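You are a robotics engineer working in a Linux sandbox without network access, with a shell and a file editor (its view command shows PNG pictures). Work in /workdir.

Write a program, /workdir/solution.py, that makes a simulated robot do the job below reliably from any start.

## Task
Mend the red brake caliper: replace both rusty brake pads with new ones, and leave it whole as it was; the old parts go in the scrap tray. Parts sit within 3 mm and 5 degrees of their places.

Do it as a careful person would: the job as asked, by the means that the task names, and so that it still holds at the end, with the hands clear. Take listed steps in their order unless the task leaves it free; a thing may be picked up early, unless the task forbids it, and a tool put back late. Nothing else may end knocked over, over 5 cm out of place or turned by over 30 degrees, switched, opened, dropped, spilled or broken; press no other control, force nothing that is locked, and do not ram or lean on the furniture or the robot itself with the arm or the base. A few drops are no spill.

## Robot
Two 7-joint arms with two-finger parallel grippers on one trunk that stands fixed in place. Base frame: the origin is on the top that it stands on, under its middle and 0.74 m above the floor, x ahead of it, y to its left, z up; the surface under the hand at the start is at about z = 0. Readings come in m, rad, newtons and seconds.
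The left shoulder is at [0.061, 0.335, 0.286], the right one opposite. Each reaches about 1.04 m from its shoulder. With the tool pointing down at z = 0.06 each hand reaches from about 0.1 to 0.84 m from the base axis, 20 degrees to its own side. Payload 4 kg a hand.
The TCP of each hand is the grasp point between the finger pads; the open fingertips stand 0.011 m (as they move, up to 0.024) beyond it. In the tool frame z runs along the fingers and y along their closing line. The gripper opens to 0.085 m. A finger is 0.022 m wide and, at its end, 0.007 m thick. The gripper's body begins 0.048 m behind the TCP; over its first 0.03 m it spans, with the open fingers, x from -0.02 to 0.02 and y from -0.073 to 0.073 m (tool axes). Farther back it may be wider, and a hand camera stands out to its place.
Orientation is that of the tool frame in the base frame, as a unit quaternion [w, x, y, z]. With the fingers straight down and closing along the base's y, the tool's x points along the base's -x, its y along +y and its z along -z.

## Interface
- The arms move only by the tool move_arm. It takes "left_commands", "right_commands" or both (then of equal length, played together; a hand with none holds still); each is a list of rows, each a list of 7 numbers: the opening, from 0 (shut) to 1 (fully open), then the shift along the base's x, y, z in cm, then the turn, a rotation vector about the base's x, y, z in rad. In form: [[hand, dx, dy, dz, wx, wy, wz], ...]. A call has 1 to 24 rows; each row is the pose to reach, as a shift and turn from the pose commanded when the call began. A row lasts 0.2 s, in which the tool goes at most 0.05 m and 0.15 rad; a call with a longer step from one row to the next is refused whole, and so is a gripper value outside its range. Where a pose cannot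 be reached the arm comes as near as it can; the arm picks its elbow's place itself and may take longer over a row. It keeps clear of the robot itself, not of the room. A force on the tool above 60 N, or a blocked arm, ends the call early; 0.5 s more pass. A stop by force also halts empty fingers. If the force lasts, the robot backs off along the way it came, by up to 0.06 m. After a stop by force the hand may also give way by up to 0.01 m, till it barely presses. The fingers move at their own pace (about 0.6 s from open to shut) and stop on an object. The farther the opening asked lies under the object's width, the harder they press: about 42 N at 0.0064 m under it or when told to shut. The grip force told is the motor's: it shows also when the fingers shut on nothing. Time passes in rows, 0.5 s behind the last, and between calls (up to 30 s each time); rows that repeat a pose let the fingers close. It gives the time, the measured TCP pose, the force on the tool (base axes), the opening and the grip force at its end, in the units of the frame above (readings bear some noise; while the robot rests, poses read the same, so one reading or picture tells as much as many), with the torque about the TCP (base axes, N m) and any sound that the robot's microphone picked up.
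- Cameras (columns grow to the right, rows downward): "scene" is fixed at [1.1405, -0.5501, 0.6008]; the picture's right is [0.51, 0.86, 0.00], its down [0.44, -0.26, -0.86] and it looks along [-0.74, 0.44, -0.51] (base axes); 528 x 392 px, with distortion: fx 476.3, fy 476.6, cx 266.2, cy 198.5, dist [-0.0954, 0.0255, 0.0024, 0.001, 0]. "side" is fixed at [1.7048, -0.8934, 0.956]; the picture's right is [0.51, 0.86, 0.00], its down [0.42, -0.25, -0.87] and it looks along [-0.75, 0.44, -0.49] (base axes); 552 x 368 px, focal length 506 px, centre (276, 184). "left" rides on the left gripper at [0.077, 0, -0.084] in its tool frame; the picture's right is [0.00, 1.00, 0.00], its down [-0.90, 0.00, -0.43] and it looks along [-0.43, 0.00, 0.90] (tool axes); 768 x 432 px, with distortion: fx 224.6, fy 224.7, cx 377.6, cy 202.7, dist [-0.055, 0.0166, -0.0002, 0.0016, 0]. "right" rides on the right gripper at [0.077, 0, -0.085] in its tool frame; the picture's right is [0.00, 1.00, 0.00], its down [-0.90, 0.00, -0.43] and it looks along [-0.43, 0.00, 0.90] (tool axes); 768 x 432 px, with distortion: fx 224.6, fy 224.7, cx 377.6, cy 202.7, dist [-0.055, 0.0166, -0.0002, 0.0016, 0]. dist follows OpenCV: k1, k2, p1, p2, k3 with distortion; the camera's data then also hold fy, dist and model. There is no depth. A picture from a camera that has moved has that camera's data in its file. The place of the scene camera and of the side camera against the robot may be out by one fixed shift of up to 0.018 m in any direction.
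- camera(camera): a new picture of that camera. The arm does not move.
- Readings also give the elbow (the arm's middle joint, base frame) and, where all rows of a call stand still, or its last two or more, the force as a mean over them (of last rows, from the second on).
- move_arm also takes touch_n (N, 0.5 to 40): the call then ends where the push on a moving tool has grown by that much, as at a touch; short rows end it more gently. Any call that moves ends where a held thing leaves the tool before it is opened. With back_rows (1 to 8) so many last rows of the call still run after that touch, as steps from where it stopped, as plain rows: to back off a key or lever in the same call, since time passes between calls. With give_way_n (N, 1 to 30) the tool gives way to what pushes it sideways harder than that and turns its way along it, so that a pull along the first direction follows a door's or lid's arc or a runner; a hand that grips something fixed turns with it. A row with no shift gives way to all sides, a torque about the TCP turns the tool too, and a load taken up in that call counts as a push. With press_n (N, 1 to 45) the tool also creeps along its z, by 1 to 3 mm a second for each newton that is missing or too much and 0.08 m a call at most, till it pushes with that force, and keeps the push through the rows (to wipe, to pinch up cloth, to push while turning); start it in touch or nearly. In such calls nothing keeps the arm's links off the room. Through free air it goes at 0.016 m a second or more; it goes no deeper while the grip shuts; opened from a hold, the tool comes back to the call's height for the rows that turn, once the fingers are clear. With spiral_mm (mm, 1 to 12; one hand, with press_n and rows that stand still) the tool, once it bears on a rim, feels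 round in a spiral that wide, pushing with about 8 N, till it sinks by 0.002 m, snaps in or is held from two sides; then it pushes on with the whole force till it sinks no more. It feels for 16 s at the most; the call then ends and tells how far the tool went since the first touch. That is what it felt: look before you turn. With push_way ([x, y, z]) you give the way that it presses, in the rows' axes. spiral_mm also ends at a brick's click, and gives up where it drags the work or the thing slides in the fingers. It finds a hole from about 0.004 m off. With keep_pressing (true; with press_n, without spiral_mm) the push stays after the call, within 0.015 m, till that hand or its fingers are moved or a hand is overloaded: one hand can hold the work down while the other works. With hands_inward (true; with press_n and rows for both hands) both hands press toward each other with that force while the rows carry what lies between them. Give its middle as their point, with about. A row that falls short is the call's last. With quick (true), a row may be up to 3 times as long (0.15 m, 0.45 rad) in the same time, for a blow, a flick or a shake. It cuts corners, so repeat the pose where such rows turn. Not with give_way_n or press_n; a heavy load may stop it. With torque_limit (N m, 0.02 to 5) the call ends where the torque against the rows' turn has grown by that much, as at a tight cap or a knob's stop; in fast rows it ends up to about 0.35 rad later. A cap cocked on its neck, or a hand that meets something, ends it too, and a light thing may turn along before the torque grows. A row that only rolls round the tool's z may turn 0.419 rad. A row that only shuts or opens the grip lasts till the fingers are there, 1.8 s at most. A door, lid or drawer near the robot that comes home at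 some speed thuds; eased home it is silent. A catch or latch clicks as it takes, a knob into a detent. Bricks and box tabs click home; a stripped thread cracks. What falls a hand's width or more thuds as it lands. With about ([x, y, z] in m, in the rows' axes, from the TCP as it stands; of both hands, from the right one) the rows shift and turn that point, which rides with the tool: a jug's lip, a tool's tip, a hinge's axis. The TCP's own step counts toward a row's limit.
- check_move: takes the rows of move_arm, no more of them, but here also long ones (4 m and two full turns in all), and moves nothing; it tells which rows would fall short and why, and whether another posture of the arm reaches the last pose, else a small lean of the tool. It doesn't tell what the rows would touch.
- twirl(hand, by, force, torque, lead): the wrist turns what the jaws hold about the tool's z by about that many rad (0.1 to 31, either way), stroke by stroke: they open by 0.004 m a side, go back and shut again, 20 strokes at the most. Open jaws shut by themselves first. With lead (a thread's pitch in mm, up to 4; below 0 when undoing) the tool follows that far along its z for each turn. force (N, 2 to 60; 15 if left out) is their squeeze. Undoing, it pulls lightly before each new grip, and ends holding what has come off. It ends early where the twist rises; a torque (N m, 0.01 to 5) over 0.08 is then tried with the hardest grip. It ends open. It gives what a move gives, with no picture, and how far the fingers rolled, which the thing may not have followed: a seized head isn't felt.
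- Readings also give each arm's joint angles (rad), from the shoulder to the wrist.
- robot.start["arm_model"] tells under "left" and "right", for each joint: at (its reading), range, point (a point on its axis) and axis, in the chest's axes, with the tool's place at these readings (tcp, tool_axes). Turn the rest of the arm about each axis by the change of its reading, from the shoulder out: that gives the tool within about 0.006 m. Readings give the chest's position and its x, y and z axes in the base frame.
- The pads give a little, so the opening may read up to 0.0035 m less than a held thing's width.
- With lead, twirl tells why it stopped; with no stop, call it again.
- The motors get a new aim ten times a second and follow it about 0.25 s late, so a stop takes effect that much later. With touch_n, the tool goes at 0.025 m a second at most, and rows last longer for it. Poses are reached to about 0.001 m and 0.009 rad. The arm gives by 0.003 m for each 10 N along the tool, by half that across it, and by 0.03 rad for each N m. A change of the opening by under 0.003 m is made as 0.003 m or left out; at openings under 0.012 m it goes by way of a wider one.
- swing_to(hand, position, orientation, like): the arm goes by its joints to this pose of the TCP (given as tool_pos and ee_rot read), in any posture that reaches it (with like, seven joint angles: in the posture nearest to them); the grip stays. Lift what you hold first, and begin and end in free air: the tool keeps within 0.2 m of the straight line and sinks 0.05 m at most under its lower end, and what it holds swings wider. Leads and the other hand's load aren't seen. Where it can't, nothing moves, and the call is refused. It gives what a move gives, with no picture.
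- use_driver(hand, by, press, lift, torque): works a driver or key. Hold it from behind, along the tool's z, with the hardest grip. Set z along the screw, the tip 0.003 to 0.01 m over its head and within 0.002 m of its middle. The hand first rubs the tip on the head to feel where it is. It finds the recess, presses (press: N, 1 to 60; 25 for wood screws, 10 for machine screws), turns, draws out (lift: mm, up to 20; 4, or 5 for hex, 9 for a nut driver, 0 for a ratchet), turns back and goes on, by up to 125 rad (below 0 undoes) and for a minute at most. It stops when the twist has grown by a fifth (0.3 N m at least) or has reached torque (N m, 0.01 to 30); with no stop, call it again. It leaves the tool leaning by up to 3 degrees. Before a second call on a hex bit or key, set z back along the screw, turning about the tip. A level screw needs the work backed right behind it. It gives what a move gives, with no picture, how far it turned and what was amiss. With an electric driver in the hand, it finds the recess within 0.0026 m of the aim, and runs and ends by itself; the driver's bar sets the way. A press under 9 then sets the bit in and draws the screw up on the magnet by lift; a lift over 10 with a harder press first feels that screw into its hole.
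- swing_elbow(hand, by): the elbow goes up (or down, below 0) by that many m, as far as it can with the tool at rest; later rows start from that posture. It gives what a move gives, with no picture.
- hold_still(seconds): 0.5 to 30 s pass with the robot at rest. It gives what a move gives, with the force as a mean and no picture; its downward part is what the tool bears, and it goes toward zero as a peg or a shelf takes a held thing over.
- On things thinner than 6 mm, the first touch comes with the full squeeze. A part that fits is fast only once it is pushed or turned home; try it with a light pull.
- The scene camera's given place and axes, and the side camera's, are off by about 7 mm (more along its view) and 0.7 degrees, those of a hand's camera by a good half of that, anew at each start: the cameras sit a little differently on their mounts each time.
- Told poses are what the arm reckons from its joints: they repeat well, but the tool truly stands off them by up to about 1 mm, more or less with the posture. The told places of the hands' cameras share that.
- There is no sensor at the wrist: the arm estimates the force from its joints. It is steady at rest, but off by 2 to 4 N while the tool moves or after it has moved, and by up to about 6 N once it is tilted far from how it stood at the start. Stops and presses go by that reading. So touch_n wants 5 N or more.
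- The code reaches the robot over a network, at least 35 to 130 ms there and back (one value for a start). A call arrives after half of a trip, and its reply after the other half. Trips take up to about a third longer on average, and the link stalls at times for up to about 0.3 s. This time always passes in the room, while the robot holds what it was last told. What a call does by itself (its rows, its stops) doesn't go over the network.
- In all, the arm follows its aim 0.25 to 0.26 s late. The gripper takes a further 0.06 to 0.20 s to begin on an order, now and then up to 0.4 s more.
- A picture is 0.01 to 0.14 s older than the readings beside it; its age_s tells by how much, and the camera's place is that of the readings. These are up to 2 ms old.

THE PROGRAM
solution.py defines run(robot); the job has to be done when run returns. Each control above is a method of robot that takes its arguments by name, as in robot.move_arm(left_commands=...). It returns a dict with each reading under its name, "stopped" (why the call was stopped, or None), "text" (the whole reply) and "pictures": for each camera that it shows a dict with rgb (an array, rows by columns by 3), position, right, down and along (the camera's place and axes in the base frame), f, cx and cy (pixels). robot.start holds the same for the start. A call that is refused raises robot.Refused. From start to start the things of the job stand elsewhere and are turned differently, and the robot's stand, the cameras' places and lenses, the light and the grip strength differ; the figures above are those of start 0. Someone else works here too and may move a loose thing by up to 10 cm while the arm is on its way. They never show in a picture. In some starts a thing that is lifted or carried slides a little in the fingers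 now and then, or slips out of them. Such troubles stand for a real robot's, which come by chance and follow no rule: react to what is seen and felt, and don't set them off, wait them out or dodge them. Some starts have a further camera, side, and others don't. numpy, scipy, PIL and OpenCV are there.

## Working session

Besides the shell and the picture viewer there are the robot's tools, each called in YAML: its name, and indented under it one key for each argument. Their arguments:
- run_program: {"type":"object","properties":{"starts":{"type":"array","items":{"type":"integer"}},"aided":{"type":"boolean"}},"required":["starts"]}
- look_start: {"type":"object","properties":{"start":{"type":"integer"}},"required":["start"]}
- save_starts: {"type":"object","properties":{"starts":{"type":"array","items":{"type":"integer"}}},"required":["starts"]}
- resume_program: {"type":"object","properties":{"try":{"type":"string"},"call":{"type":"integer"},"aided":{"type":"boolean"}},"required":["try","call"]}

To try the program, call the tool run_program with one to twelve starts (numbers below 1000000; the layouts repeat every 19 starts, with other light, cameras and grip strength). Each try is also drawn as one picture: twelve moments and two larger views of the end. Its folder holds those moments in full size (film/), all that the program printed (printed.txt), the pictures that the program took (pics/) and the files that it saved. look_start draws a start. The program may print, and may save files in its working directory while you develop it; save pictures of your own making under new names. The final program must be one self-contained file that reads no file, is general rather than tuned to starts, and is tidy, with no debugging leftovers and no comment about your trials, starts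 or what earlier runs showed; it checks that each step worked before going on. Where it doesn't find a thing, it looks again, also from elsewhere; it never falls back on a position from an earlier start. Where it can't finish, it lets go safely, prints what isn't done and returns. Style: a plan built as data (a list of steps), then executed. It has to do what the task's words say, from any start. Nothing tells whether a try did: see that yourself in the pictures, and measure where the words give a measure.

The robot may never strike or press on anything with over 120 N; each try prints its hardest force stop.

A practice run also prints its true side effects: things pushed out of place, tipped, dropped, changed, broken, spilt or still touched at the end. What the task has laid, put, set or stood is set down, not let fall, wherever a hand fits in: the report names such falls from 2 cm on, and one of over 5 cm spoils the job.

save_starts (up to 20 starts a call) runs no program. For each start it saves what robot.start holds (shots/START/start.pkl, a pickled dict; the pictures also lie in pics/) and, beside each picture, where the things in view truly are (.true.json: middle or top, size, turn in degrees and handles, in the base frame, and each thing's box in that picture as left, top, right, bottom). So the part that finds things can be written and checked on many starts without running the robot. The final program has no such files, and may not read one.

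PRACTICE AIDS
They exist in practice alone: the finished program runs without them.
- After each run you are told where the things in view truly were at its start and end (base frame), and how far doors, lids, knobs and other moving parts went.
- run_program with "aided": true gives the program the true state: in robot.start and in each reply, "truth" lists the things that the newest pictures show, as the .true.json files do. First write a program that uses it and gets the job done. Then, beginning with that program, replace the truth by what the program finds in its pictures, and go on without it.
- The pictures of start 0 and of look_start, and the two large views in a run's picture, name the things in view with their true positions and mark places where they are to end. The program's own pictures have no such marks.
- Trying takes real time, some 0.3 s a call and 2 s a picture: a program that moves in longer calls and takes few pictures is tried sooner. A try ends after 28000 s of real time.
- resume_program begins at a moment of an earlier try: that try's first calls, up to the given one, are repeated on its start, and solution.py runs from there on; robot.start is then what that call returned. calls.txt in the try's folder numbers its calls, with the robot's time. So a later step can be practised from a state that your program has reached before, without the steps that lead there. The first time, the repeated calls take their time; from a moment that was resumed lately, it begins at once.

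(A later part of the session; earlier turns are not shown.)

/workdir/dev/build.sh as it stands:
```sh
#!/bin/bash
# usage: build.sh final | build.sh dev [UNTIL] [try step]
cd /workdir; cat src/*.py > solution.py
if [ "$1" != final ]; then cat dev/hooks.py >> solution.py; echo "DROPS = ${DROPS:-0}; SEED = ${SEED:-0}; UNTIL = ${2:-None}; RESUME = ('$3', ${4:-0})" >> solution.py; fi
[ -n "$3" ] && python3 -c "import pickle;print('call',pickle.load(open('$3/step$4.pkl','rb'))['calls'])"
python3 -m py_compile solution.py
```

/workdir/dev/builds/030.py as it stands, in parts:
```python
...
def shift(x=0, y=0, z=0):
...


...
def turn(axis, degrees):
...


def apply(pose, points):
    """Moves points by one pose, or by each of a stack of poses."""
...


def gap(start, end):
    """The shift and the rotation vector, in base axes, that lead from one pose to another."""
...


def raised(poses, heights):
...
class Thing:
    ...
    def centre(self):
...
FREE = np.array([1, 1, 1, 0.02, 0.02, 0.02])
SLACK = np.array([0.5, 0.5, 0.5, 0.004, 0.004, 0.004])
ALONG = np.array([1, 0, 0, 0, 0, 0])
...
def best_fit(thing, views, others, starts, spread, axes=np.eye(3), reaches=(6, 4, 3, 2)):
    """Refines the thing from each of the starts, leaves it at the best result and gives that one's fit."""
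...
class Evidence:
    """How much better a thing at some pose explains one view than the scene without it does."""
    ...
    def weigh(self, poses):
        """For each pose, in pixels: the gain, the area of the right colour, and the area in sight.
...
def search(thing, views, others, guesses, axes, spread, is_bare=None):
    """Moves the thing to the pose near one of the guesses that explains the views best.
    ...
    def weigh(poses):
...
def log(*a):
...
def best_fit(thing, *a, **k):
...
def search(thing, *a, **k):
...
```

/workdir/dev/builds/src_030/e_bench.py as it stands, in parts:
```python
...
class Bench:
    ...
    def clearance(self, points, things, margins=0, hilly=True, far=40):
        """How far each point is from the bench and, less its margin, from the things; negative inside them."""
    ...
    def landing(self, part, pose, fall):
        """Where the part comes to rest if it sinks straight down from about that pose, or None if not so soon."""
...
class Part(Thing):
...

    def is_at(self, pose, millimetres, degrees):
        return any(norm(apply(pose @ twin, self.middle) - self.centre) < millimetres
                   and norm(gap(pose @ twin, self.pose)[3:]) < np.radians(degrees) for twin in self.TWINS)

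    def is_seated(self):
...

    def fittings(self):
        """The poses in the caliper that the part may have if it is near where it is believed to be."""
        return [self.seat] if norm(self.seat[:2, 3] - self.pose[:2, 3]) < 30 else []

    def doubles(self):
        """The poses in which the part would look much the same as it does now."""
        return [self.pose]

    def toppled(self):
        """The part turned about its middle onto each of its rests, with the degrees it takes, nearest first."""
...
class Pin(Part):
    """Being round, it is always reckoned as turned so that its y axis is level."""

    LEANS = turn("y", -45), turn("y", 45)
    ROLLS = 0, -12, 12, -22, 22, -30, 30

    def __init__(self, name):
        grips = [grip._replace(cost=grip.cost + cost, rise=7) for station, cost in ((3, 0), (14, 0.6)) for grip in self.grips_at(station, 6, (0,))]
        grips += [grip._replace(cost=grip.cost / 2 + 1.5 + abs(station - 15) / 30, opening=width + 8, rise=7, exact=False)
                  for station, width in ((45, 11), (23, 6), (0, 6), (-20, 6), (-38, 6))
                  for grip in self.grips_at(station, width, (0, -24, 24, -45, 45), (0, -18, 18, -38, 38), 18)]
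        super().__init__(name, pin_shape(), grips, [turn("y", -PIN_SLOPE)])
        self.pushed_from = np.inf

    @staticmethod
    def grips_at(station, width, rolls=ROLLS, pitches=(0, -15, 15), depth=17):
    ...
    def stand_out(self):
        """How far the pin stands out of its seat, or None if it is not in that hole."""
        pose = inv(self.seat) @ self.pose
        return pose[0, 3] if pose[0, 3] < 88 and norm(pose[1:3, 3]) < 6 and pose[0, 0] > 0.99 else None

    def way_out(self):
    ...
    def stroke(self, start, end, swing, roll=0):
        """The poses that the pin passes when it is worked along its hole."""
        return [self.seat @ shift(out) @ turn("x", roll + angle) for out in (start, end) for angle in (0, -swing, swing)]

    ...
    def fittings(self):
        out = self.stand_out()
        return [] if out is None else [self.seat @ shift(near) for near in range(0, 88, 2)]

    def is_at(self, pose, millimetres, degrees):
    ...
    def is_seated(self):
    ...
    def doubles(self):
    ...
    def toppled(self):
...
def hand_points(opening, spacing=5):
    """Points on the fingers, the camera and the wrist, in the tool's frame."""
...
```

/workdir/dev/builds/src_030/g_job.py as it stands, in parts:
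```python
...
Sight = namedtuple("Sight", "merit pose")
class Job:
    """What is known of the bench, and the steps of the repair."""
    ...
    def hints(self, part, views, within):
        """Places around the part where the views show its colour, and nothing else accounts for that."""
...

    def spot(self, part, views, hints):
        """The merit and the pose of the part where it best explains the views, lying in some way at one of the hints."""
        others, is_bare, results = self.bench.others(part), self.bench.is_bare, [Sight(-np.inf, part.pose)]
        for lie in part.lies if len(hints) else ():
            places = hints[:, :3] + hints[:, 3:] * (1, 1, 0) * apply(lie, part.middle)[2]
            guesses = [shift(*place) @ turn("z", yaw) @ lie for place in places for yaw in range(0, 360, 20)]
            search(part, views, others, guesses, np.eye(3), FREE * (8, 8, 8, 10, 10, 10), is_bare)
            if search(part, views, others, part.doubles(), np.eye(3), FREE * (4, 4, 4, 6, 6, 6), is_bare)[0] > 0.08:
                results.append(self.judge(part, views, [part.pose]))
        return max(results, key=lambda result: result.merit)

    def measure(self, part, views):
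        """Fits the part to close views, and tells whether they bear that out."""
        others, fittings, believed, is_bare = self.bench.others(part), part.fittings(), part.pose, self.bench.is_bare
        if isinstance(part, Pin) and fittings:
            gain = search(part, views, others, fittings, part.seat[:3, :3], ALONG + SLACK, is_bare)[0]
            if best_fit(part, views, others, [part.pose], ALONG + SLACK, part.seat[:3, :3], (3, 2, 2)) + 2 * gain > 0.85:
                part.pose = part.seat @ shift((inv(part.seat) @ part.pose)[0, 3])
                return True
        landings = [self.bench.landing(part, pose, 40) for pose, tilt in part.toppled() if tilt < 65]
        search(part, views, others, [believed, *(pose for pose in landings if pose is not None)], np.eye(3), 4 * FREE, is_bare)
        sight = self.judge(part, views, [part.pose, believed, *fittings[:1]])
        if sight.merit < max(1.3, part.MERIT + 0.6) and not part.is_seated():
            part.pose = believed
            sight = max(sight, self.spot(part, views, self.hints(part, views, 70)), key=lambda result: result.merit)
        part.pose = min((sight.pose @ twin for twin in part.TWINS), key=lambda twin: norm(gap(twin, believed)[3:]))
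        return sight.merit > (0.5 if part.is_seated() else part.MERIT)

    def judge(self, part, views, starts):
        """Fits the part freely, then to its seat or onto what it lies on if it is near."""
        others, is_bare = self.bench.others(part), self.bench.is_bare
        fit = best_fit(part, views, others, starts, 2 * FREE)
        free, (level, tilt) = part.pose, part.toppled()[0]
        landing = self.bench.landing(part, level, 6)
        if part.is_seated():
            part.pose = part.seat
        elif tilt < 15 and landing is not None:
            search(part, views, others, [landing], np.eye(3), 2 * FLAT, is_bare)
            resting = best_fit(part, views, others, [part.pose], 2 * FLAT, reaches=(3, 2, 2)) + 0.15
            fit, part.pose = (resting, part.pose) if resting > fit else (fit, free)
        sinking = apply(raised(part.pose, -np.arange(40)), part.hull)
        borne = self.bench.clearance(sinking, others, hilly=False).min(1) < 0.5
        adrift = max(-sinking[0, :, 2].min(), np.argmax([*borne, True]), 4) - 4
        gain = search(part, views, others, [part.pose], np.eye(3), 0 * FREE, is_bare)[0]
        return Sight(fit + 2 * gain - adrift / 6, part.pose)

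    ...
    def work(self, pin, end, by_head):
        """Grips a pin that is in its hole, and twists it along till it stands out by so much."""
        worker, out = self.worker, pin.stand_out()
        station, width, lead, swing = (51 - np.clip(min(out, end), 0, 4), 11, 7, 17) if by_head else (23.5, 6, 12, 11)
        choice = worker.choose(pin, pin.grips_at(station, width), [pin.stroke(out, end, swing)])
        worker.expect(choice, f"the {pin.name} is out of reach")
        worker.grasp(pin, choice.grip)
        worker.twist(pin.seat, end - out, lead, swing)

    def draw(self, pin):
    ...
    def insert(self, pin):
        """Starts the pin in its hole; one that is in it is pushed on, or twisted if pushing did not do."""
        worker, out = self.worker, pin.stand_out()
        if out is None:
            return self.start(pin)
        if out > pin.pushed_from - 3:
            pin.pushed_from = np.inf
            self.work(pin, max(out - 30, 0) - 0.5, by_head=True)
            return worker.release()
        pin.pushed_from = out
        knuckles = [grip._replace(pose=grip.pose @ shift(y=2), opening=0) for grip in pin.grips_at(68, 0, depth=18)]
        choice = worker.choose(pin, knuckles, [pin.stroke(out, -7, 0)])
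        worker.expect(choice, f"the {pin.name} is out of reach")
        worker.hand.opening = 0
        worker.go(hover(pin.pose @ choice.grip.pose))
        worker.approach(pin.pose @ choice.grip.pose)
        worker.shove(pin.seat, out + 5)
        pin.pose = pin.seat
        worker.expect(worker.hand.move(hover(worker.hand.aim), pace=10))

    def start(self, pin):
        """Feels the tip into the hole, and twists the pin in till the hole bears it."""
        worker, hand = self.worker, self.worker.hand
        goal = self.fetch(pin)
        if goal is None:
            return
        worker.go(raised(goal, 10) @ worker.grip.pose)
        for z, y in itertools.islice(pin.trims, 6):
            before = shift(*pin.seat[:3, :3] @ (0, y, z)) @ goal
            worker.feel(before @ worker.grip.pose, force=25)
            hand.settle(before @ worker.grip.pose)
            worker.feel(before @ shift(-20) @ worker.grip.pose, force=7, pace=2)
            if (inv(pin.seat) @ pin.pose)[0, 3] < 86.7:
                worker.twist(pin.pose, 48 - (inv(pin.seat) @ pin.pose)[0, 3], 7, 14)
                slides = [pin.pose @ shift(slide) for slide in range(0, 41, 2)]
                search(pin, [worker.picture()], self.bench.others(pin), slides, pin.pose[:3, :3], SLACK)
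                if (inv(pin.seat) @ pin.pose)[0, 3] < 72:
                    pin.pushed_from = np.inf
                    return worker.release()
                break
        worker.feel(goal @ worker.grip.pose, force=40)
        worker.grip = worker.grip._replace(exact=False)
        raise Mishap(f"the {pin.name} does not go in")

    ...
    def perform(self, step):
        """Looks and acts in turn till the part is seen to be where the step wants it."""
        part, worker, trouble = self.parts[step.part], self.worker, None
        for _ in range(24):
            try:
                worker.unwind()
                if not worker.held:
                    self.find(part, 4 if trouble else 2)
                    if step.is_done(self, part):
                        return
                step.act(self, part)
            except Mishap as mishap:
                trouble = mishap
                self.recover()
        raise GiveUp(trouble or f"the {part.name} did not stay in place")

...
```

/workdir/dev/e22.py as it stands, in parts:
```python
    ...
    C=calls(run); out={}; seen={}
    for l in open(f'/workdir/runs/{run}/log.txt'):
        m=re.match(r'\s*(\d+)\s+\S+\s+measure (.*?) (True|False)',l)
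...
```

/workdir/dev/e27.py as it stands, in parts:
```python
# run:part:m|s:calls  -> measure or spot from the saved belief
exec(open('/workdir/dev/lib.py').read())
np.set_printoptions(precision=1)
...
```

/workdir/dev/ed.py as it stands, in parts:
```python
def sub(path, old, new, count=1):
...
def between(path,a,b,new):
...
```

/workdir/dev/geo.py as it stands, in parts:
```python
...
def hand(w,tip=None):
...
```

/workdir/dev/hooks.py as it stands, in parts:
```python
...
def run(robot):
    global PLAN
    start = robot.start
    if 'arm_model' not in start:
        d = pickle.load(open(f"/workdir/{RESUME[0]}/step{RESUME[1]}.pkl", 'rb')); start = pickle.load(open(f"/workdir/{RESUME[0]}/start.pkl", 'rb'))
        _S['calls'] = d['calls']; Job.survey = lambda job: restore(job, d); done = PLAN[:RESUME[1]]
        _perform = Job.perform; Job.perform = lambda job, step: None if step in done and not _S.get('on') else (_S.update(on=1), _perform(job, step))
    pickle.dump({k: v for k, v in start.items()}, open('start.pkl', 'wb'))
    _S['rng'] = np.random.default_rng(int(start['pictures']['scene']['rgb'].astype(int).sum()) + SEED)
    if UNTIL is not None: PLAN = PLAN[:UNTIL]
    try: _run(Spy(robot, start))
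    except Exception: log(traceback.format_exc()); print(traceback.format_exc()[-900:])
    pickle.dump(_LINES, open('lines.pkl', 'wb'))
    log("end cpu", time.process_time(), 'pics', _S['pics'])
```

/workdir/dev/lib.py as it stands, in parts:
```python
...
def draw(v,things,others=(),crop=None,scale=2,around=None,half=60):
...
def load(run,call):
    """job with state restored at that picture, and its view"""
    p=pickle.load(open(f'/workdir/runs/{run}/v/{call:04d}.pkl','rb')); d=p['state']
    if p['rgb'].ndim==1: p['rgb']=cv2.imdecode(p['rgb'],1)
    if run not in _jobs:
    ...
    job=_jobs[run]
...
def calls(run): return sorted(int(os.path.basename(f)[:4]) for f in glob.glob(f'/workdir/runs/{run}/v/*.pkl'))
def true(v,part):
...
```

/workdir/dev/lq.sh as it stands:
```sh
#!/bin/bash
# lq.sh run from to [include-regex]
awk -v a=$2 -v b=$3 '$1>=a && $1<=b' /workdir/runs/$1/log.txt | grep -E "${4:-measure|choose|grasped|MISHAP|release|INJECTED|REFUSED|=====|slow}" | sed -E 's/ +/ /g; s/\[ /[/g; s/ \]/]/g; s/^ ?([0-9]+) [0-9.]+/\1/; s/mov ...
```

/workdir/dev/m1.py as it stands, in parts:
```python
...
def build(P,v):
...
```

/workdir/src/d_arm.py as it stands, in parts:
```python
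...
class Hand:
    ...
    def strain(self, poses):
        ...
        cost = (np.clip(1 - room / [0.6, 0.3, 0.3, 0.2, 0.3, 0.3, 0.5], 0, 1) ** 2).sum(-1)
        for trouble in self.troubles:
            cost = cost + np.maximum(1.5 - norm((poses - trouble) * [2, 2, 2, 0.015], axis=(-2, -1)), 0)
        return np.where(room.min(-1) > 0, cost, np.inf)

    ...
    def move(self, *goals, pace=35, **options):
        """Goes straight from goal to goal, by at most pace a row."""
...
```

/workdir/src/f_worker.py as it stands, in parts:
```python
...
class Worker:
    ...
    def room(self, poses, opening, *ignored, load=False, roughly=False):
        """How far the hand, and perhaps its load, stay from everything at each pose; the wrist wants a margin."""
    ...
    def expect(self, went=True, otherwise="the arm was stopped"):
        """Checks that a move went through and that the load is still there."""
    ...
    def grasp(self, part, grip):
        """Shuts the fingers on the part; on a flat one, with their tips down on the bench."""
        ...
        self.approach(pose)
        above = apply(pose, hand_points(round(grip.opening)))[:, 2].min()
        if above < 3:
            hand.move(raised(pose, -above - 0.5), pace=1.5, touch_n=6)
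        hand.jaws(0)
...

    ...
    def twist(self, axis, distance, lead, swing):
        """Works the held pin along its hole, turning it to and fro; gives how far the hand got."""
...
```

```bash
cd /workdir && cat > /tmp/e.py <<'E'
exec(open('/workdir/dev/ed.py').read())
sub('f_worker.py','''        above = apply(pose, hand_points(round(grip.opening)))[:, 2].min()
        if above < 3:
            hand.move(raised(pose, -above - 0.5), pace=1.5, touch_n=6)''','''        above = apply(pose, hand_points(round(grip.width)))[:, 2].min()
        if above < 4:
            hand.move(raised(pose, -above - 1), pace=1.5, touch_n=6)''')
sub('d_arm.py','''        for trouble in self.troubles:
            cost = cost + np.maximum(1.5 - norm((poses - trouble) * [2, 2, 2, 0.015], axis=(-2, -1)), 0)
        return np.where(room.min(-1) > 0, cost, np.inf)''','''        shunned = sum(np.maximum(1.5 - norm((poses - trouble) * [2, 2, 2, 0.015], axis=(-2, -1)), 0) for trouble in self.troubles)
        return np.where((room.min(-1) > 0) & (shunned < 3.5), cost + shunned, np.inf)''')
sub('g_job.py','''        part, worker, trouble = self.parts[step.part], self.worker, None
''','''        part, worker, trouble = self.parts[step.part], self.worker, None
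        worker.hand.troubles.clear()
''')
sub('g_job.py','''        if part.is_seated():
            part.pose = part.seat
        elif''','''        if part.is_seated() or part.is_at(raised(part.seat, -4), 3, 8):  # Nothing can lie deeper than its seat.
            part.pose = part.seat
        elif''')
sub('g_job.py','''        borne = self.bench.clearance(sinking, others, hilly=False).min(1) < 0.5
        adrift = max(-sinking[0, :, 2].min(), np.argmax([*borne, True]), 4) - 4
''','''        room = self.bench.clearance(sinking, others, hilly=False).min(1)
        adrift = max(-sinking[0, :, 2].min(), -room[0] - 5, np.argmax([*room < 0.5, True]), 4) - 4
''')
sub('e_bench.py','''    ROLLS = 0, -12, 12, -22, 22, -30, 30
''','''    ROLLS = 0, -12, 12, -22, 22, -30, 30
    HOLE = 30.6
''')
sub('e_bench.py','''    """Being round, it is always reckoned as turned so that its y axis is level."""
''','''    """Being round, it is always reckoned as turned so that its y axis is level.

    While it stands far out, it can tilt in the outer hole, whose middle lies HOLE along its seat.
    """
''')
sub('e_bench.py','''        pose = inv(self.seat) @ self.pose
        return pose[0, 3] if pose[0, 3] < 88 and norm(pose[1:3, 3]) < 6 and pose[0, 0] > 0.99 else None
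''','''        along, *aside = apply(inv(self.pose) @ self.seat, (self.HOLE, 0, 0))
        return self.HOLE - along if along > -57.5 and norm(aside) < 6 and norm(self.tilts()) < 22 else None

    def tilts(self):
        """By how many degrees the head droops and points aside."""
        x, y, z = self.pose[:3, 0] @ self.seat[:3, :3]
        return np.degrees(np.arctan2([-z, y], x))

    def in_hole(self, out, droop=0, aside=0):
        return self.seat @ shift(self.HOLE) @ turn("z", aside) @ turn("y", droop) @ shift(out - self.HOLE)
''')
sub('e_bench.py','''        return [self.seat @ shift(out) @ turn("x", roll + angle) for''','''        return [self.in_hole(out) @ turn("x", roll + angle) for''')
sub('e_bench.py','''        out = self.stand_out()
        return [] if out is None else [self.seat @ shift(near) for near in range(0, 88, 2)]
''','''        tilts = list(itertools.product(range(-9, 22, 3), (0, -4, 4)))
        outs = () if self.stand_out() is None else range(0, 88, 2)
        return [self.in_hole(out, *tilt) for out in outs for tilt in tilts if norm(tilt) <= np.interp(out, [30, 65, 75], [0, 5, 21])]
''')
sub('g_job.py','''part.seat[:3, :3], (3, 2, 2)) + 2 * gain > 0.85:
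                part.pose = part.seat @ shift((inv(part.seat) @ part.pose)[0, 3])
''','''part.seat[:3, :3], (3, 2, 2)) + 2 * gain > 0.85:
                out = part.stand_out()
                part.pose = part.pose if out is None else part.in_hole(out, *part.tilts() * (out > 30))
''')
sub('g_job.py','''        """Grips a pin that is in its hole, and twists it along till it stands out by so much."""''','''        """Grips a pin that is in its hole, straightens it, and twists it along till it stands out by so much."""''')
sub('g_job.py','''        worker.grasp(pin, choice.grip)
        worker.twist(pin.seat''','''        worker.grasp(pin, choice.grip)
        worker.expect(worker.hand.move(choice.goal @ inv(pin.pose) @ worker.hand.aim, pace=4))
        worker.twist(pin.seat''')
sub('g_job.py','''        """Starts the pin in its hole; one that is in it is pushed on, or twisted if pushing did not do."""''','''        """Starts the pin in its hole; one that is well in is pushed on, or twisted if pushing did not do."""''')
sub('g_job.py','''        if out > pin.pushed_from - 3:
            pin.pushed_from = np.inf''','''        if out > min(pin.pushed_from - 3, 64):
            pin.pushed_from = np.inf''')
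sub('g_job.py','''        pin.pushed_from = out
        knuckles = [grip._replace(pose=grip.pose @ shift(y=2), opening=0) for grip in pin.grips_at(68, 0, depth=18)]''','''        pin.pushed_from, pin.pose = out, pin.in_hole(out)
        knuckles = [grip._replace(pose=grip.pose @ shift(y=2), opening=0) for grip in pin.grips_at(68, 0, depth=15)]''')
sub('g_job.py','''                if (inv(pin.seat) @ pin.pose)[0, 3] < 72:''','''                if (inv(pin.seat) @ pin.pose)[0, 3] < 80:''')
E
python3 /tmp/e.py; cat dev/ed.py
cat > dev/e29.py <<'E'
# regression of measure on logged calls: e29.py regex runglob... 
exec(open('/workdir/dev/lib.py').read())
import re
np.set_printoptions(precision=1)
pat=re.compile(sys.argv[1])
for run in sorted(os.path.basename(r) for g in sys.argv[2:] for r in glob.glob('/workdir/runs/'+g)):
    if not os.path.exists(f'/workdir/runs/{run}/v'): continue
    cs=calls(run); last=0
    for l in open(f'/workdir/runs/{run}/log.txt'):
        m=re.match(r' *(\d+) +[\d.]+ +(find|measure) (.*?)( True| False|$)',l.rstrip())
        if not m: continue
        c=int(m[1]); mine=[x for x in cs if last<x<=c][-4:]; last=c
        if m[2]!='measure' or not pat.search(l) or not mine: continue
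        vs=[load(run,x)[1] for x in mine]; job=load(run,mine[0])[0]; p=job.parts[m[3]]; job.worker.held=None; t0=time.time()
        ok=job.measure(p,vs); t=true(vs[-1],p) or true(vs[0],p)
        old=re.search(r'err \[(.*?)\]',l); old=old and norm([float(x) for x in old[1].split()])
        e=t and p.centre-1e3*np.array(t['centre'])
        x=f"out {p.stand_out():.1f} tilts {p.tilts()} true {t['tilt']-90}" if isinstance(p,Pin) and p.stand_out() is not None and t else ''
        print(run,c,m[3].replace(' ','_'),m[4].strip(),ok,'old %.1f new %.1f'%(old or 0,norm(e) if t else 0),e,x,'seated'*bool(p.is_seated()),'%.0fs'%(time.time()-t0),flush=True)
E
(timeout 550 python3 dev/e29.py 'pin True.*seat \[ ?[3-8][0-9]\.' '030_start17*' '029*' > /tmp/a.txt 2>&1 & timeout 550 python3 dev/e29.py 'pin True.*seat \[ ?[3-8][0-9]\.' '030_start18*' '027*' > /tmp/b.txt 2>&1; wait); cat /tmp/a.txt /tmp/b.txt | wc -l; cat /tmp/a.txt /tmp/b.txt | awk '{o+=$7;n+=$9} END{print o/NR,n/NR}'; cat /tmp/a.txt /tmp/b.txt | awk '$7>2||$9>2' | sed -E 's/ +/ /g'
```

```text
def sub(path, old, new, count=1):
    path='/workdir/src/'+path; s=open(path).read()
    assert old in s, (path, old[:60])
    open(path,'w').write(s.replace(old,new) if count==0 else s.replace(old,new,count))
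def between(path,a,b,new):
    path='/workdir/src/'+path; s=open(path).read(); i=s.index(a); j=s.index(b,i)
    open(path,'w').write(s[:i]+new+s[j:])
18
0 0
 adrift = max(-sinking[0, :, 2].min(), -room[0] - 5, np.argmax([*room < 0.5, True]), 4) - 4
 adrift = max(-sinking[0, :, 2].min(), -room[0] - 5, np.argmax([*room < 0.5, True]), 4) - 4
```

```bash
cd /workdir && sed -i 's/np.argmax(\[\*room < 0.5, True\])/np.argmax(np.r_[room, 0] < 0.5)/' src/g_job.py && (timeout 550 python3 dev/e29.py 'pin True.*seat \[ ?[3-8][0-9]\.' '030_start17*' '029*' > /tmp/a.txt 2>&1 & timeout 550 python3 dev/e29.py 'pin True.*seat \[ ?[3-8][0-9]\.' '030_start18*' '027*' > /tmp/b.txt 2>&1; wait); cat /tmp/a.txt /tmp/b.txt | wc -l; cat /tmp/a.txt /tmp/b.txt | awk '{o+=$7;n+=$9} END{print o/NR,n/NR}'; cat /tmp/a.txt /tmp/b.txt | awk '$7>2.5||$9>2.5' | sed -E 's/ +/ /g'
```

```text
115
3.26261 2.52261
030_start172 565 first_pin True True old 7.0 new 0.6 [ 0.1 0.5 -0.3] out 76.7 tilts [ 5.2 -1. ] true 6 6s
030_start172 594 first_pin True True old 4.5 new 0.8 [-0.1 -0.2 -0.7] out 77.5 tilts [ 5.6 -1.3] true 6 3s
030_start172 607 first_pin True True old 6.3 new 0.8 [-0.4 0.3 -0.7] out 77.0 tilts [ 5.7 -1.6] true 6 4s
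030_start172 637 first_pin True True old 5.5 new 1.5 [-0.5 -0.8 -1.2] out 78.1 tilts [ 6.2 -1.7] true 6 3s
030_start172 658 first_pin True True old 24.2 new 1.0 [-0.1 -0.1 -1. ] out 77.7 tilts [ 8.5 -1.3] true 7 4s
030_start172 692 first_pin True True old 47.7 new 3.0 [ 0.3 -1.3 -2.6] out 79.7 tilts [12.4 -5.6] true 10 3s
030_start172 705 first_pin True True old 38.6 new 38.6 [ 16.7 13.4 -32.1] 24s
030_start172 715 first_pin True True old 4.7 new 4.7 [1.1 3.9 2.4] out 73.8 tilts [ 18.7 -10.7] true 20 35s
030_start172 728 first_pin True True old 13.2 new 12.6 [4.4 8.4 8.3] out 67.6 tilts [11.9 -5.5] true 20 3s
030_start172 779 first_pin True True old 115.4 new 115.4 [-35.6 47.6 -98.9] 11s
030_start172 791 first_pin True True old 3.4 new 3.4 [1.5 0.6 3. ] 13s
030_start177 669 first_pin True True old 3.5 new 1.4 [-0.4 0.5 -1.2] out 73.3 tilts [-2.6 0.2] true -4 2s
027_start115 209 second_pin True True old 1.3 new 2.8 [ 1.1 2.6 -0.1] out 29.6 tilts [-0. 0.] true 0 3s
027_start115 556 first_pin True True old 1.3 new 2.8 [-0.3 -2.8 -0.3] out 52.2 tilts [ 3.1 -0.8] true 3 2s
030_start182 590 first_pin True True old 3.0 new 0.9 [0.5 0.7 0.1] out 78.9 tilts [3.2 0.7] true 3 5s
030_start187 538 first_pin True True old 1.7 new 7.7 [-7.7 0.4 -0.3] out 76.9 tilts [-2.2 0.2] true -2 6s
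```

```bash
cd /workdir && python3 - <<'E'
exec(open('/workdir/dev/lib.py').read())
for r,c in (('030_start187',538),('030_start172',705),('030_start172',779),('030_start172',753)): print(r,[x for x in calls(r) if x<=c][-4:])
E
W=170 dev/lq.sh 030_start172 779 779 'judge|fit' | tail -12
```

```text
030_start187 [532, 534, 536, 538]
030_start172 [690, 692, 703, 705]
030_start172 [771, 774, 776, 779]
030_start172 [747, 749, 751, 753]
779 fit pin 0.49 [183 -154 4.1] ypr [1.8 1. -0.2] err [59 -2.1 -104] ty -22 tilt 74
779 fit pin 0.30 [181 -158 10] ypr [-0.7 -1.7 -0.] err [57 -6.1 -98] ty -22 tilt 74
779 judge -0.09
779 fit scrap tray 0.98 [225 -354 15] ypr [-104 0. 0.] err [1.2 -2. 0.] ty -105 tilt 0
779 fit pin 0.61 [88 -104 10] ypr [80 -7.1 7.3] seat [31 -49 -85] err [-35 47 -98] ty -22 tilt 74
779 judge 1.07
779 fit pin 0.33 [123 -142 79] ypr [-106 -41 4.4] seat [70 -14 -16] err [-0.6 9.6 -29] ty -22 tilt 74
779 judge 1.03
779 fit pin 0.53 [126 -162 107] ypr [-88 -44 -2.] seat [89 -12 11] err [2. -10 -2.] ty -22 tilt 74
779 judge -4.47
```

```bash
cd /workdir && python3 dev/e27.py "030_start187:first pin:m:532,534,536,538" "030_start172:first pin:m:703,705" "030_start172:first pin:m:774,776,779" "030_start172:first pin:m:747,749,751,753" | cut -c1-260
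```

```text
030_start187:first pin:m:532,534,536,538 prior [440.9 162.4  99.9] true [458. 162.  97.] -91.0 88 -> True [-7.7  0.4 -0.3] ypr [-179.8   -2.2    0. ] tilt 2 [0.36, 0.34] [1.49] 2s
030_start172:first pin:m:703,705 prior [ 118.8 -189.2   42.7] true [ 130. -147.   80.] 0.0 110 -> True [ 16.7  13.4 -32.1] ypr [119.3 -61.6  -0. ] tilt 62 [0.32, 0.37, 0.02] [0.08, 1.01, 1.04, -5.37] 11s
030_start172:first pin:m:774,776,779 prior [ 182.2 -154.5   10.3] true [ 127. -152.  111.] -19.0 72 -> True [ -38.6   47.6 -100.9] ypr [80.8 -7.1 -0. ] tilt 7 [0.51, 0.53, 0.5] [-0.09, 1.07, 0.9, -4.47] 11s
030_start172:first pin:m:747,749,751,753 prior [152.7 -86.2  94. ] true [ 134. -147.  122.] -21.0 56 -> False [  8.9  61.4 -34.8] ypr [-99.3 -22.    0. ] tilt 22 [0.3, 0.37, 0.27] [0.66, -1.47, -4.05, -4.08] 17s
```

View /tmp/m.png

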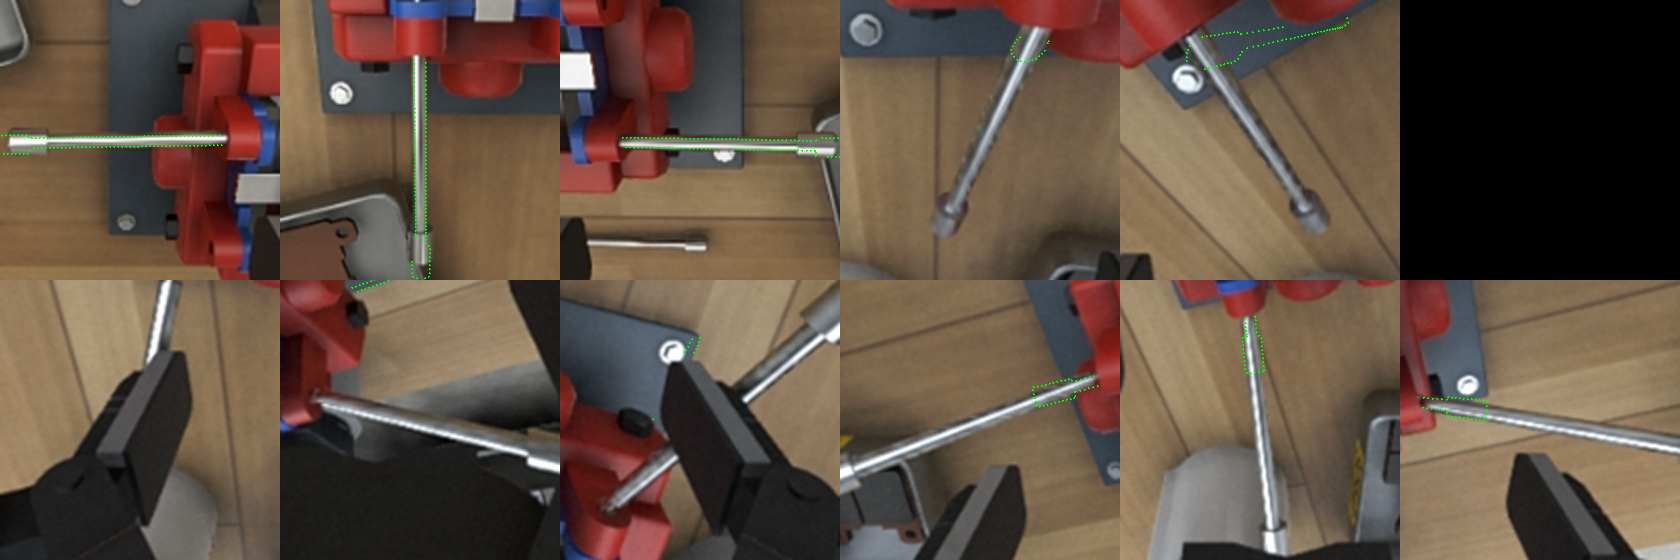

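```bash
cd /workdir && cat > /tmp/e.py <<'E'
exec(open('/workdir/dev/ed.py').read())
between('g_job.py','    def spot(self','    def judge(self','''    def spot(self, part, views, hints):
        """The merit and the pose of the part where it best explains the views, lying in some way at one of the hints."""
        others, is_bare, sights = self.bench.others(part), self.bench.is_bare, [self.probe(part, views)]
        for lie in part.lies if len(hints) else ():
            places = hints[:, :3] + hints[:, 3:] * (1, 1, 0) * apply(lie, part.middle)[2]
            guesses = [shift(*place) @ turn("z", yaw) @ lie for place in places for yaw in range(0, 360, 20)]
            search(part, views, others, guesses, np.eye(3), FREE * (8, 8, 8, 10, 10, 10), is_bare)
            if search(part, views, others, part.doubles(), np.eye(3), FREE * (4, 4, 4, 6, 6, 6), is_bare)[0] > 0.08:
                sights.append(self.judge(part, views, [part.pose]))
        return max(sights, key=lambda sight: sight.merit)

    def probe(self, part, views):
        """The merit and the pose of a pin that the views show in its hole; no merit otherwise."""
        others, axes, believed = self.bench.others(part), part.seat[:3, :3], part.pose
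        if isinstance(part, Pin):
            gain = search(part, views, others, part.lodgings(), axes, ALONG + SLACK, self.bench.is_bare)[0]
            merit, out = best_fit(part, views, others, [part.pose], ALONG + SLACK, axes, (3, 2, 2)) + 2 * gain, part.stand_out()
            if merit > 0.85 and out is not None:
                return Sight(merit, part.in_hole(out, *part.tilts() * (out > 30)))
        return Sight(-np.inf, believed)

    def measure(self, part, views):
        """Fits the part to close views, and tells whether they bear that out."""
        believed, seats = part.pose, [part.seat] if norm(part.seat[:2, 3] - part.pose[:2, 3]) < 30 else []
        if part.centre[2] > 50:
            merit, part.pose = self.probe(part, views)
            if merit > 0:
                return True
        landings = [self.bench.landing(part, pose, 40) for pose, tilt in part.toppled() if tilt < 65]
        guesses = [believed, *(pose for pose in landings if pose is not None)]
        search(part, views, self.bench.others(part), guesses, np.eye(3), 4 * FREE, self.bench.is_bare)
        sight = self.judge(part, views, [part.pose, believed, *seats])
        if sight.merit < max(1.3, part.MERIT + 0.6) and not part.is_seated():
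            part.pose = believed
            sight = max(sight, self.spot(part, views, self.hints(part, views, 70)), key=lambda sight: sight.merit)
        part.pose = min((sight.pose @ twin for twin in part.TWINS), key=lambda twin: norm(gap(twin, believed)[3:]))
        return sight.merit > (0.5 if part.is_seated() else part.MERIT)

''')
between('e_bench.py','''    def fittings(self):
        """The poses in the caliper''','    def doubles(self):','')
between('e_bench.py','    def fittings(self):','    def is_at(self, pose, millimetres, degrees):\n        return norm(pose','''    def lodgings(self):
        """The poses that the pin can have in its hole."""
        tilts = list(itertools.product(range(-36, 37, 3), repeat=2))
        return [self.in_hole(out, *tilt) for out in range(0, 88, 2) for tilt in tilts
                if norm(tilt) <= np.interp(out, [30, 70, 82], [0, 6, 38])]

''')
sub('e_bench.py','norm(self.tilts()) < 22','norm(self.tilts()) < 45')
E
python3 /tmp/e.py; python3 dev/e27.py "030_start187:first pin:m:532,534,536,538" "030_start172:first pin:m:703,705" "030_start172:first pin:m:774,776,779" "030_start172:first pin:m:747,749,751,753" | cut -c1-260;  python3 dev/e29.py 'old pad True' 030_start182;  python3 dev/e29.py 'clip True' 030_start183
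```

```text
030_start187:first pin:m:532,534,536,538 prior [440.9 162.4  99.9] true [458. 162.  97.] -91.0 88 -> True [-0.6  1.1 -1.2] ypr [-179.8    0.     0. ] tilt 0 [0.47] [] 2s
030_start172:first pin:m:703,705 prior [ 118.8 -189.2   42.7] true [ 130. -147.   80.] 0.0 110 -> True [1.2 3.6 2.4] ypr [-99.2  18.1   0. ] tilt 18 [0.32, 0.37, 0.02] [0.08, 1.01, 1.04, -5.37] 11s
030_start172:first pin:m:774,776,779 prior [ 182.2 -154.5   10.3] true [ 127. -152.  111.] -19.0 72 -> True [ -38.6   47.6 -100.9] ypr [80.8 -7.1 -0. ] tilt 7 [0.51, 0.53, 0.5] [-0.09, 1.07, 0.9, -4.47] 12s
030_start172:first pin:m:747,749,751,753 prior [152.7 -86.2  94. ] true [ 134. -147.  122.] -21.0 56 -> True [-1.3 -1.   0.9] ypr [-96.3 -30.8   0. ] tilt 31 [0.44] [] 2s
030_start182 336 first_old_pad True True old 0.6 new 0.7 [-0.1  0.4  0.5]  seated 1s
030_start182 364 first_old_pad True True old 2.3 new 2.2 [ 0.2  2.1 -0.9]   1s
030_start182 369 second_old_pad True True old 45.5 new 0.6 [-0.  -0.1  0.5]   8s
030_start182 385 second_old_pad True True old 0.5 new 0.6 [-0.2 -0.1  0.5]   15s
030_start182 420 second_old_pad True True old 0.6 new 0.6 [ 0.   0.5 -0.3]   2s
030_start183 28 clip True True old 0.4 new 0.4 [-0.2  0.3  0. ]  seated 1s
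030_start183 53 clip True True old 0.1 new 0.1 [ 0.1  0.1 -0. ]   2s
030_start183 656 clip True True old 0.2 new 0.2 [ 0.1  0.2 -0. ]   1s
030_start183 693 clip True True old 3.6 new 0.4 [-0.2  0.3  0. ]  seated 1s
030_start183 722 clip True True old 0.4 new 0.4 [-0.2  0.3  0. ]  seated 1s
```

```bash
cd /workdir && (nohup python3 dev/e29.py 'measure' '030_start17*' '029_start15*' '028_start13*' > /tmp/a.txt 2>&1 &  nohup python3 dev/e29.py 'measure' '030_start18*' '029_start16*' '028_start14*' > /tmp/b.txt 2>&1; wait); cat /tmp/a.txt /tmp/b.txt | wc -l
```

```text
Still running in the background as job /tmp/bash_jobs.1000/c4da5a0362de (pid 4926).
```

```bash
sleep 500; tail -n1 /tmp/a.txt /tmp/b.txt
```

```text
==> /tmp/a.txt <==
030_start170 216 spring True True old 0.9 new 0.9 [-0.2  0.5 -0.7]   1s

==> /tmp/b.txt <==
030_start184 165 second_pin True True old 0.5 new 1.0 [-0.9  0.2 -0.1] out 28.1 tilts [-0. -0.] true -1  1s
```

```bash
sleep 200; tail -qn1 /tmp/a.txt /tmp/b.txt; cat /tmp/a.txt /tmp/b.txt | wc -l; cat /tmp/a.txt /tmp/b.txt | awk '$4!=$5 || ($5=="True" && $9>3.2) || ($5=="True" && $9>$7+1.5)' | sed -E 's/ +/ /g; s/_start/ /; s/(first|second)_//' | cut -c1-120
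```

```text
030_start178 756 clip True True old 0.5 new 0.6 [-0.2 -0.5 -0. ]  seated 1s
030_start188 705 clip True True old 0.4 new 0.4 [ 0.4  0.1 -0. ]  seated 3s
921
028 133 147 pin False True old 34.9 new 0.9 [-0. 0.7 -0.6] 40s
028 133 159 pin True False old 379.8 new 12.1 [-10.6 2.1 5.4] 20s
028 134 209 pin True True old 2.3 new 4.9 [ 0.6 4.9 -0.1] out 28.1 tilts [-0. 0.] true 0 2s
028 134 625 pin True True old 3.6 new 3.9 [-0.4 3.8 -0.2] out 34.0 tilts [ 0.4 -0.9] true 4 2s
028 134 841 clip False True old 544.5 new 11.4 [-3.4 -2.5 10.6] 2s
028 134 892 clip False True old 592.4 new 15.1 [ -2.6 -14.5 3.4] 4s
028 139 268 pin False True old 263.9 new 1.3 [-1.1 -0.6 0.3] 32s
028 139 279 pin False True old 341.6 new 2.3 [ 0.4 -0.5 -2.2] 32s
028 139 299 pin False True old 354.8 new 424.1 [-423.8 15.5 0.2] 9s
028 139 309 pin True True old 425.8 new 423.3 [-422.2 -30.9 0.2] 13s
028 139 328 pin True True old 485.5 new 425.6 [-425. -22. 0.3] 8s
028 139 349 pin True False old 315.9 new 483.5 [-299.7 -166.7 340.9] 3s
029 158 141 pin True True old 0.5 new 3.3 [ 3.3 0.1 -0.1] out 31.7 tilts [-0.4 -0.1] true 1 1s
030 172 250 pin True True old 1.6 new 4.2 [ 0.7 4.1 -0.1] out 30.1 tilts [-0.2 0. ] true 0 3s
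030 172 705 pin True True old 38.6 new 4.5 [1.2 3.6 2.4] out 74.1 tilts [18.3 -9.4] true 20 31s
030 172 753 pin False True old 71.1 new 1.9 [-1.3 -1. 0.9] out 83.7 tilts [-30.9 -6.5] true -34 2s
030 172 779 pin True True old 115.4 new 115.4 [-35.6 47.6 -98.9] 13s
030 172 791 pin True True old 3.4 new 3.4 [1.5 0.6 3. ] out 83.1 tilts [-16. -17.4] true -12 18s
028 148 512 new_pad False True old 130.9 new 0.9 [ 0.7 -0.4 0.4] 10s
029 166 155 pin True True old 124.9 new 10.7 [10.4 -0.4 2.7] 40s
029 166 178 pin True False old 133.2 new 133.2 [ 65.6 -115.7 -8. ] 28s
029 166 196 pin True False old 125.2 new 128.4 [ 62.8 -110.5 -17.8] 23s
```

```bash
cd /workdir && cat /tmp/a.txt /tmp/b.txt | grep " out " | sed -E 's/.*old ([0-9.]+) new ([0-9.]+).* out (-?[0-9.]+).*/\1 \2 \3/' | python3 -c "
import sys,numpy as np
a=np.loadtxt(sys.stdin)
for lo,hi in ((-9,10),(10,40),(40,66)):
    b=a[(a[:,2]>lo)&(a[:,2]<=hi)]; print(lo,hi,len(b),np.percentile(b[:,:2],[50,90,99,100],axis=0).T.round(1))"
python3 - <<'E'
exec(open('/workdir/dev/lib.py').read())
ims=[]
for r,c,n in (('028_start134',209,'second pin'),('030_start172',250,'second pin'),('029_start158',141,'second pin')):
    cs=[x for x in calls(r) if x<=c][-2:]; vs=[load(r,x)[1] for x in cs]; job=load(r,cs[0])[0]
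    p=min((job.parts[k] for k in ('first pin','second pin')),key=lambda p:abs((p.stand_out() or 999)-32))
    t=true(vs[0],p); T=1e3*np.array(t['centre']); out=apply(inv(p.seat),T)[0]; o=job.bench.others(p)
    ev=[Evidence(v,p,o,T[None],20,job.bench.is_bare) for v in vs]
    P=np.array([p.in_hole(out+d) for d in range(-6,7,2)])
    print(r,out,sum(e.weigh(P) for e in ev)[:,0].round())
    search(p,vs,o,p.lodgings(),p.seat[:3,:3],ALONG+SLACK,job.bench.is_bare); print(' search',(inv(p.seat)@p.pose)[:3,3],p.tilts()); s=p.pose
    for d in (-4,-2,0,2,4): f=best_fit(p,vs,o,[s@shift(d)],ALONG+SLACK,p.seat[:3,:3],(3,2,2)); print('  ',d,round(f,3),(inv(p.seat)@p.pose)[:3,3])
    job.measure(p,vs); ims+=[draw(v,[p],o,around=apply(p.pose,(25,0,0)),half=45,scale=3) for v in vs]
from PIL import Image
Image.fromarray(np.hstack(ims)).save('/tmp/m.png')
E
```

```text
-9 10 101 [[0.7 1.3 1.7 2. ]
 [0.8 1.3 1.6 1.9]]
10 40 95 [[0.7 1.6 3.3 3.6]
 [0.8 1.8 4.2 4.9]]
40 66 39 [[1.1 2.3 4.  4.2]
 [0.8 1.3 1.9 1.9]]
028_start134 32.69981080654513 [338. 363. 341. 307. 245. 163. 132.]
 search [27.96 -0.67 -1.36] [-0.59  0.73]
   -4 0.735 [23.87 -0.15 -1.41]
   -2 0.763 [25.98 -0.14 -1.33]
   0 0.774 [28.07 -0.15 -1.32]
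   2 0.876 [31.9  -0.12 -1.24]
   4 0.867 [32.13 -0.11 -1.28]
030_start172 33.99444789261791 [306. 307. 286. 305. 240. 179. 148.]
 search [30.9  -0.26 -0.92] [-0.19  0.04]
   -4 0.727 [26.81  0.17 -1.02]
   -2 0.758 [29.12  0.18 -1.01]
   0 0.778 [30.14  0.18 -1.03]
   2 0.859 [33.91  0.16 -1.03]
   4 0.856 [34.03  0.17 -1.07]
029_start158 34.73942907787301 [375. 399. 393. 405. 319. 291. 223.]
 search [31.67  0.86 -2.11] [-0.48  0.01]
   -4 0.678 [27.72  1.   -2.3 ]
   -2 0.707 [30.    0.98 -2.24]
   0 0.714 [31.68  0.98 -2.25]
   2 0.833 [35.55  0.97 -2.27]
   4 0.82 [35.64  0.98 -2.3 ]
```

View /tmp/m.png

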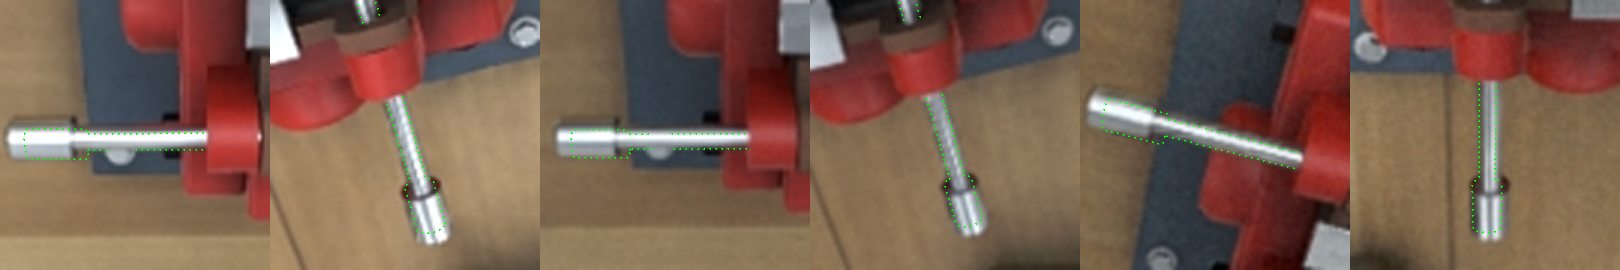

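```bash
cd /workdir && cat > /tmp/e.py <<'E'
exec(open('/workdir/dev/ed.py').read())
sub('g_job.py','''            merit, out = best_fit(part, views, others, [part.pose], ALONG + SLACK, axes, (3, 2, 2)) + 2 * gain, part.stand_out()
''','''            starts = [part.pose @ shift(slide) for slide in (0, -2, 2, -4.5, 4.5)]
            merit, out = best_fit(part, views, others, starts, ALONG + SLACK, axes, (3, 2, 2)) + 2 * gain, part.stand_out()
''')
E
python3 /tmp/e.py
python3 - <<'E'
s=open('/workdir/dev/hooks.py').read()
s=s.replace('''        _S['calls'] = d['calls']; Job.survey''','''        if len(RESUME) > 2 and RESUME[2]: d = pickle.load(open(f"/workdir/{RESUME[0]}/v/{RESUME[2]:04d}.pkl", 'rb'))['state']
        _S['calls'] = d['calls']; Job.survey''')
open('/workdir/dev/hooks.py','w').write(s)
s=open('/workdir/dev/build.sh').read().replace("${4:-0})","${4:-0}, ${5:-0})"); open('/workdir/dev/build.sh','w').write(s)
E
(timeout 570 python3 dev/e29.py 'pin True.*seat \[ ?-?[0-8]?[0-9]\.' '030_start17*' '029_start15*' '028_start134' > /tmp/a.txt 2>&1 & timeout 570 python3 dev/e29.py 'pin True.*seat \[ ?-?[0-8]?[0-9]\.' '030_start18*' '029_start16*' > /tmp/b.txt 2>&1; wait); cat /tmp/a.txt /tmp/b.txt | grep " out " | sed -E 's/.*old ([0-9.]+) new ([0-9.]+).* out (-?[0-9.]+).*/\1 \2 \3/' | python3 -c "
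import sys,numpy as np
a=np.loadtxt(sys.stdin)
for lo,hi in ((-9,10),(10,40),(40,66),(66,99)):
    b=a[(a[:,2]>lo)&(a[:,2]<=hi)]; print(lo,hi,len(b),np.percentile(b[:,:2],[50,90,99,100],axis=0).T.round(1).tolist())"; ls runs/030_start172/v | awk '$1>555&&$1<570' ; grep -c REFUSED runs/030_start172/log.txt;  sed -n 558,560p runs/030_start172/calls.txt
```

```text
-9 10 86 [[0.7, 1.3, 1.7, 2.0], [0.8, 1.3, 1.6, 1.9]]
10 40 79 [[0.7, 1.6, 3.4, 3.6], [0.8, 1.4, 2.8, 4.8]]
40 66 36 [[1.0, 2.4, 4.0, 4.2], [0.8, 1.3, 1.6, 1.6]]
66 99 17 [[4.7, 42.2, 104.6, 115.4], [1.4, 3.1, 13.5, 15.4]]
0
558 1193.4 s move_arm
559 1193.5 s camera
560 1196.8 s move_arm
```

```bash
cd /workdir && dev/build.sh dev 10 runs/030_start172 9 559
```

```text
call 514
```

resume_program:
  try: "030_start172"
  call: 559
  aided: true

```text
start 172: the program crashed; ended at 1194 s after 0 calls; force stops 0; side effects: none; picture: runs/032_start172/film.png
truly, at the start (base frame, m): new brake pad middle [0.145, 0.202, 0.036], turned -90.0 degrees; new brake pad middle [0.145, 0.138, 0.036], turned -90.0 degrees; cross spring middle [0.165, -0.07, 0.095], turned -90.0 degrees; pad pin middle [0.138, -0.072, 0.096], turned 178.0 degrees; pad pin middle [0.192, -0.072, 0.096], turned 178.0 degrees; pin clip middle [0.165, -0.029, 0.106], turned -90.0 degrees; rusty brake pad middle [0.165, -0.048, 0.072], turned -90.0 degrees; rusty brake pad middle [0.165, -0.092, 0.072], turned 90.0 degrees; scrap top [0.224, -0.352, 0.004], turned -105.0 degrees; leaflet middle [0.43, 0.022, 0.133], turned -89.0 degrees; scrap tray middle [0.224, -0.352, 0.015], turned -105.0 degrees
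truly, at the end (base frame, m): new brake pad middle [0.165, -0.051, 0.072], turned -90.0 degrees; new brake pad middle [0.166, -0.089, 0.072], turned 90.0 degrees; cross spring middle [0.165, -0.07, 0.095], turned -90.0 degrees; pad pin middle [0.137, -0.149, 0.092], turned 2.0 degrees; pad pin middle [0.34, -0.399, 0.004], turned 178.0 degrees; pin clip middle [0.439, -0.579, 0.003], turned 106.0 degrees; rusty brake pad middle [0.225, -0.389, 0.012], turned 76.0 degrees; rusty brake pad middle [0.222, -0.321, 0.008], turned 176.0 degrees; scrap top [0.224, -0.352, 0.004], turned -105.0 degrees; scrap tray middle [0.224, -0.352, 0.015], turned -105.0 degrees; leaflet middle [0.43, 0.022, 0.133], turned -89.0 degrees
Traceback (most recent call last):
  File "solution.py", line 1911, in run
    _S['rng'] = np.random.default_rng(int(start['pictures']['scene']['rgb'].astype(int).sum()) + SEED)
                                          ~~~~~~~~~~~~~~~~~^^^^^^^^^
KeyError: 'scene'
```

```bash
cd /workdir && W=150 dev/lq.sh 032_start172 520 1800 'measure|choose|grasped|MISHAP|release|felt|=====|drag|twist|left the|shove|Error'; dev/build.sh dev None runs/030_start187 11
```

```text
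call 663
```

resume_program:
  try: "030_start187"
  call: 663
  aided: true

```text
start 187: the program crashed; ended at 1275 s after 0 calls; force stops 0; side effects: none; picture: runs/033_start187/film.png
truly, at the start (base frame, m): new brake pad middle [0.802, 0.155, 0.036], turned 180.0 degrees; new brake pad middle [0.738, 0.155, 0.036], turned 180.0 degrees; cross spring middle [0.53, 0.135, 0.095], turned 180.0 degrees; pad pin middle [0.528, 0.162, 0.096], turned 88.0 degrees; pad pin middle [0.528, 0.108, 0.096], turned 88.0 degrees; pin clip middle [0.571, 0.135, 0.106], turned 180.0 degrees; rusty brake pad middle [0.552, 0.135, 0.072], turned 180.0 degrees; rusty brake pad middle [0.508, 0.135, 0.072], turned 0.0 degrees; scrap top [0.308, 0.218, 0.004], turned -164.0 degrees; leaflet middle [0.453, -0.174, 0.133], turned -168.0 degrees; scrap tray middle [0.308, 0.218, 0.015], turned -164.0 degrees
truly, at the end (base frame, m): new brake pad middle [0.549, 0.135, 0.072], turned -180.0 degrees; new brake pad middle [0.511, 0.135, 0.072], turned 0.0 degrees; cross spring middle [0.53, 0.135, 0.095], turned -180.0 degrees; pad pin middle [0.528, 0.162, 0.096], turned -90.0 degrees; pad pin middle [0.528, 0.108, 0.096], turned -91.0 degrees; pin clip middle [0.653, 0.195, 0.003], turned -24.0 degrees; rusty brake pad middle [0.272, 0.195, 0.011], turned 15.0 degrees; rusty brake pad middle [0.335, 0.229, 0.008], turned 29.0 degrees; scrap top [0.308, 0.218, 0.004], turned -164.0 degrees; scrap tray middle [0.308, 0.218, 0.015], turned -164.0 degrees; leaflet middle [0.453, -0.174, 0.133], turned -168.0 degrees
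Traceback (most recent call last):
  File "solution.py", line 1911, in run
    _S['rng'] = np.random.default_rng(int(start['pictures']['scene']['rgb'].astype(int).sum()) + SEED)
                                          ~~~~~~~~~~~~~~~~~^^^^^^^^^
KeyError: 'scene'
```

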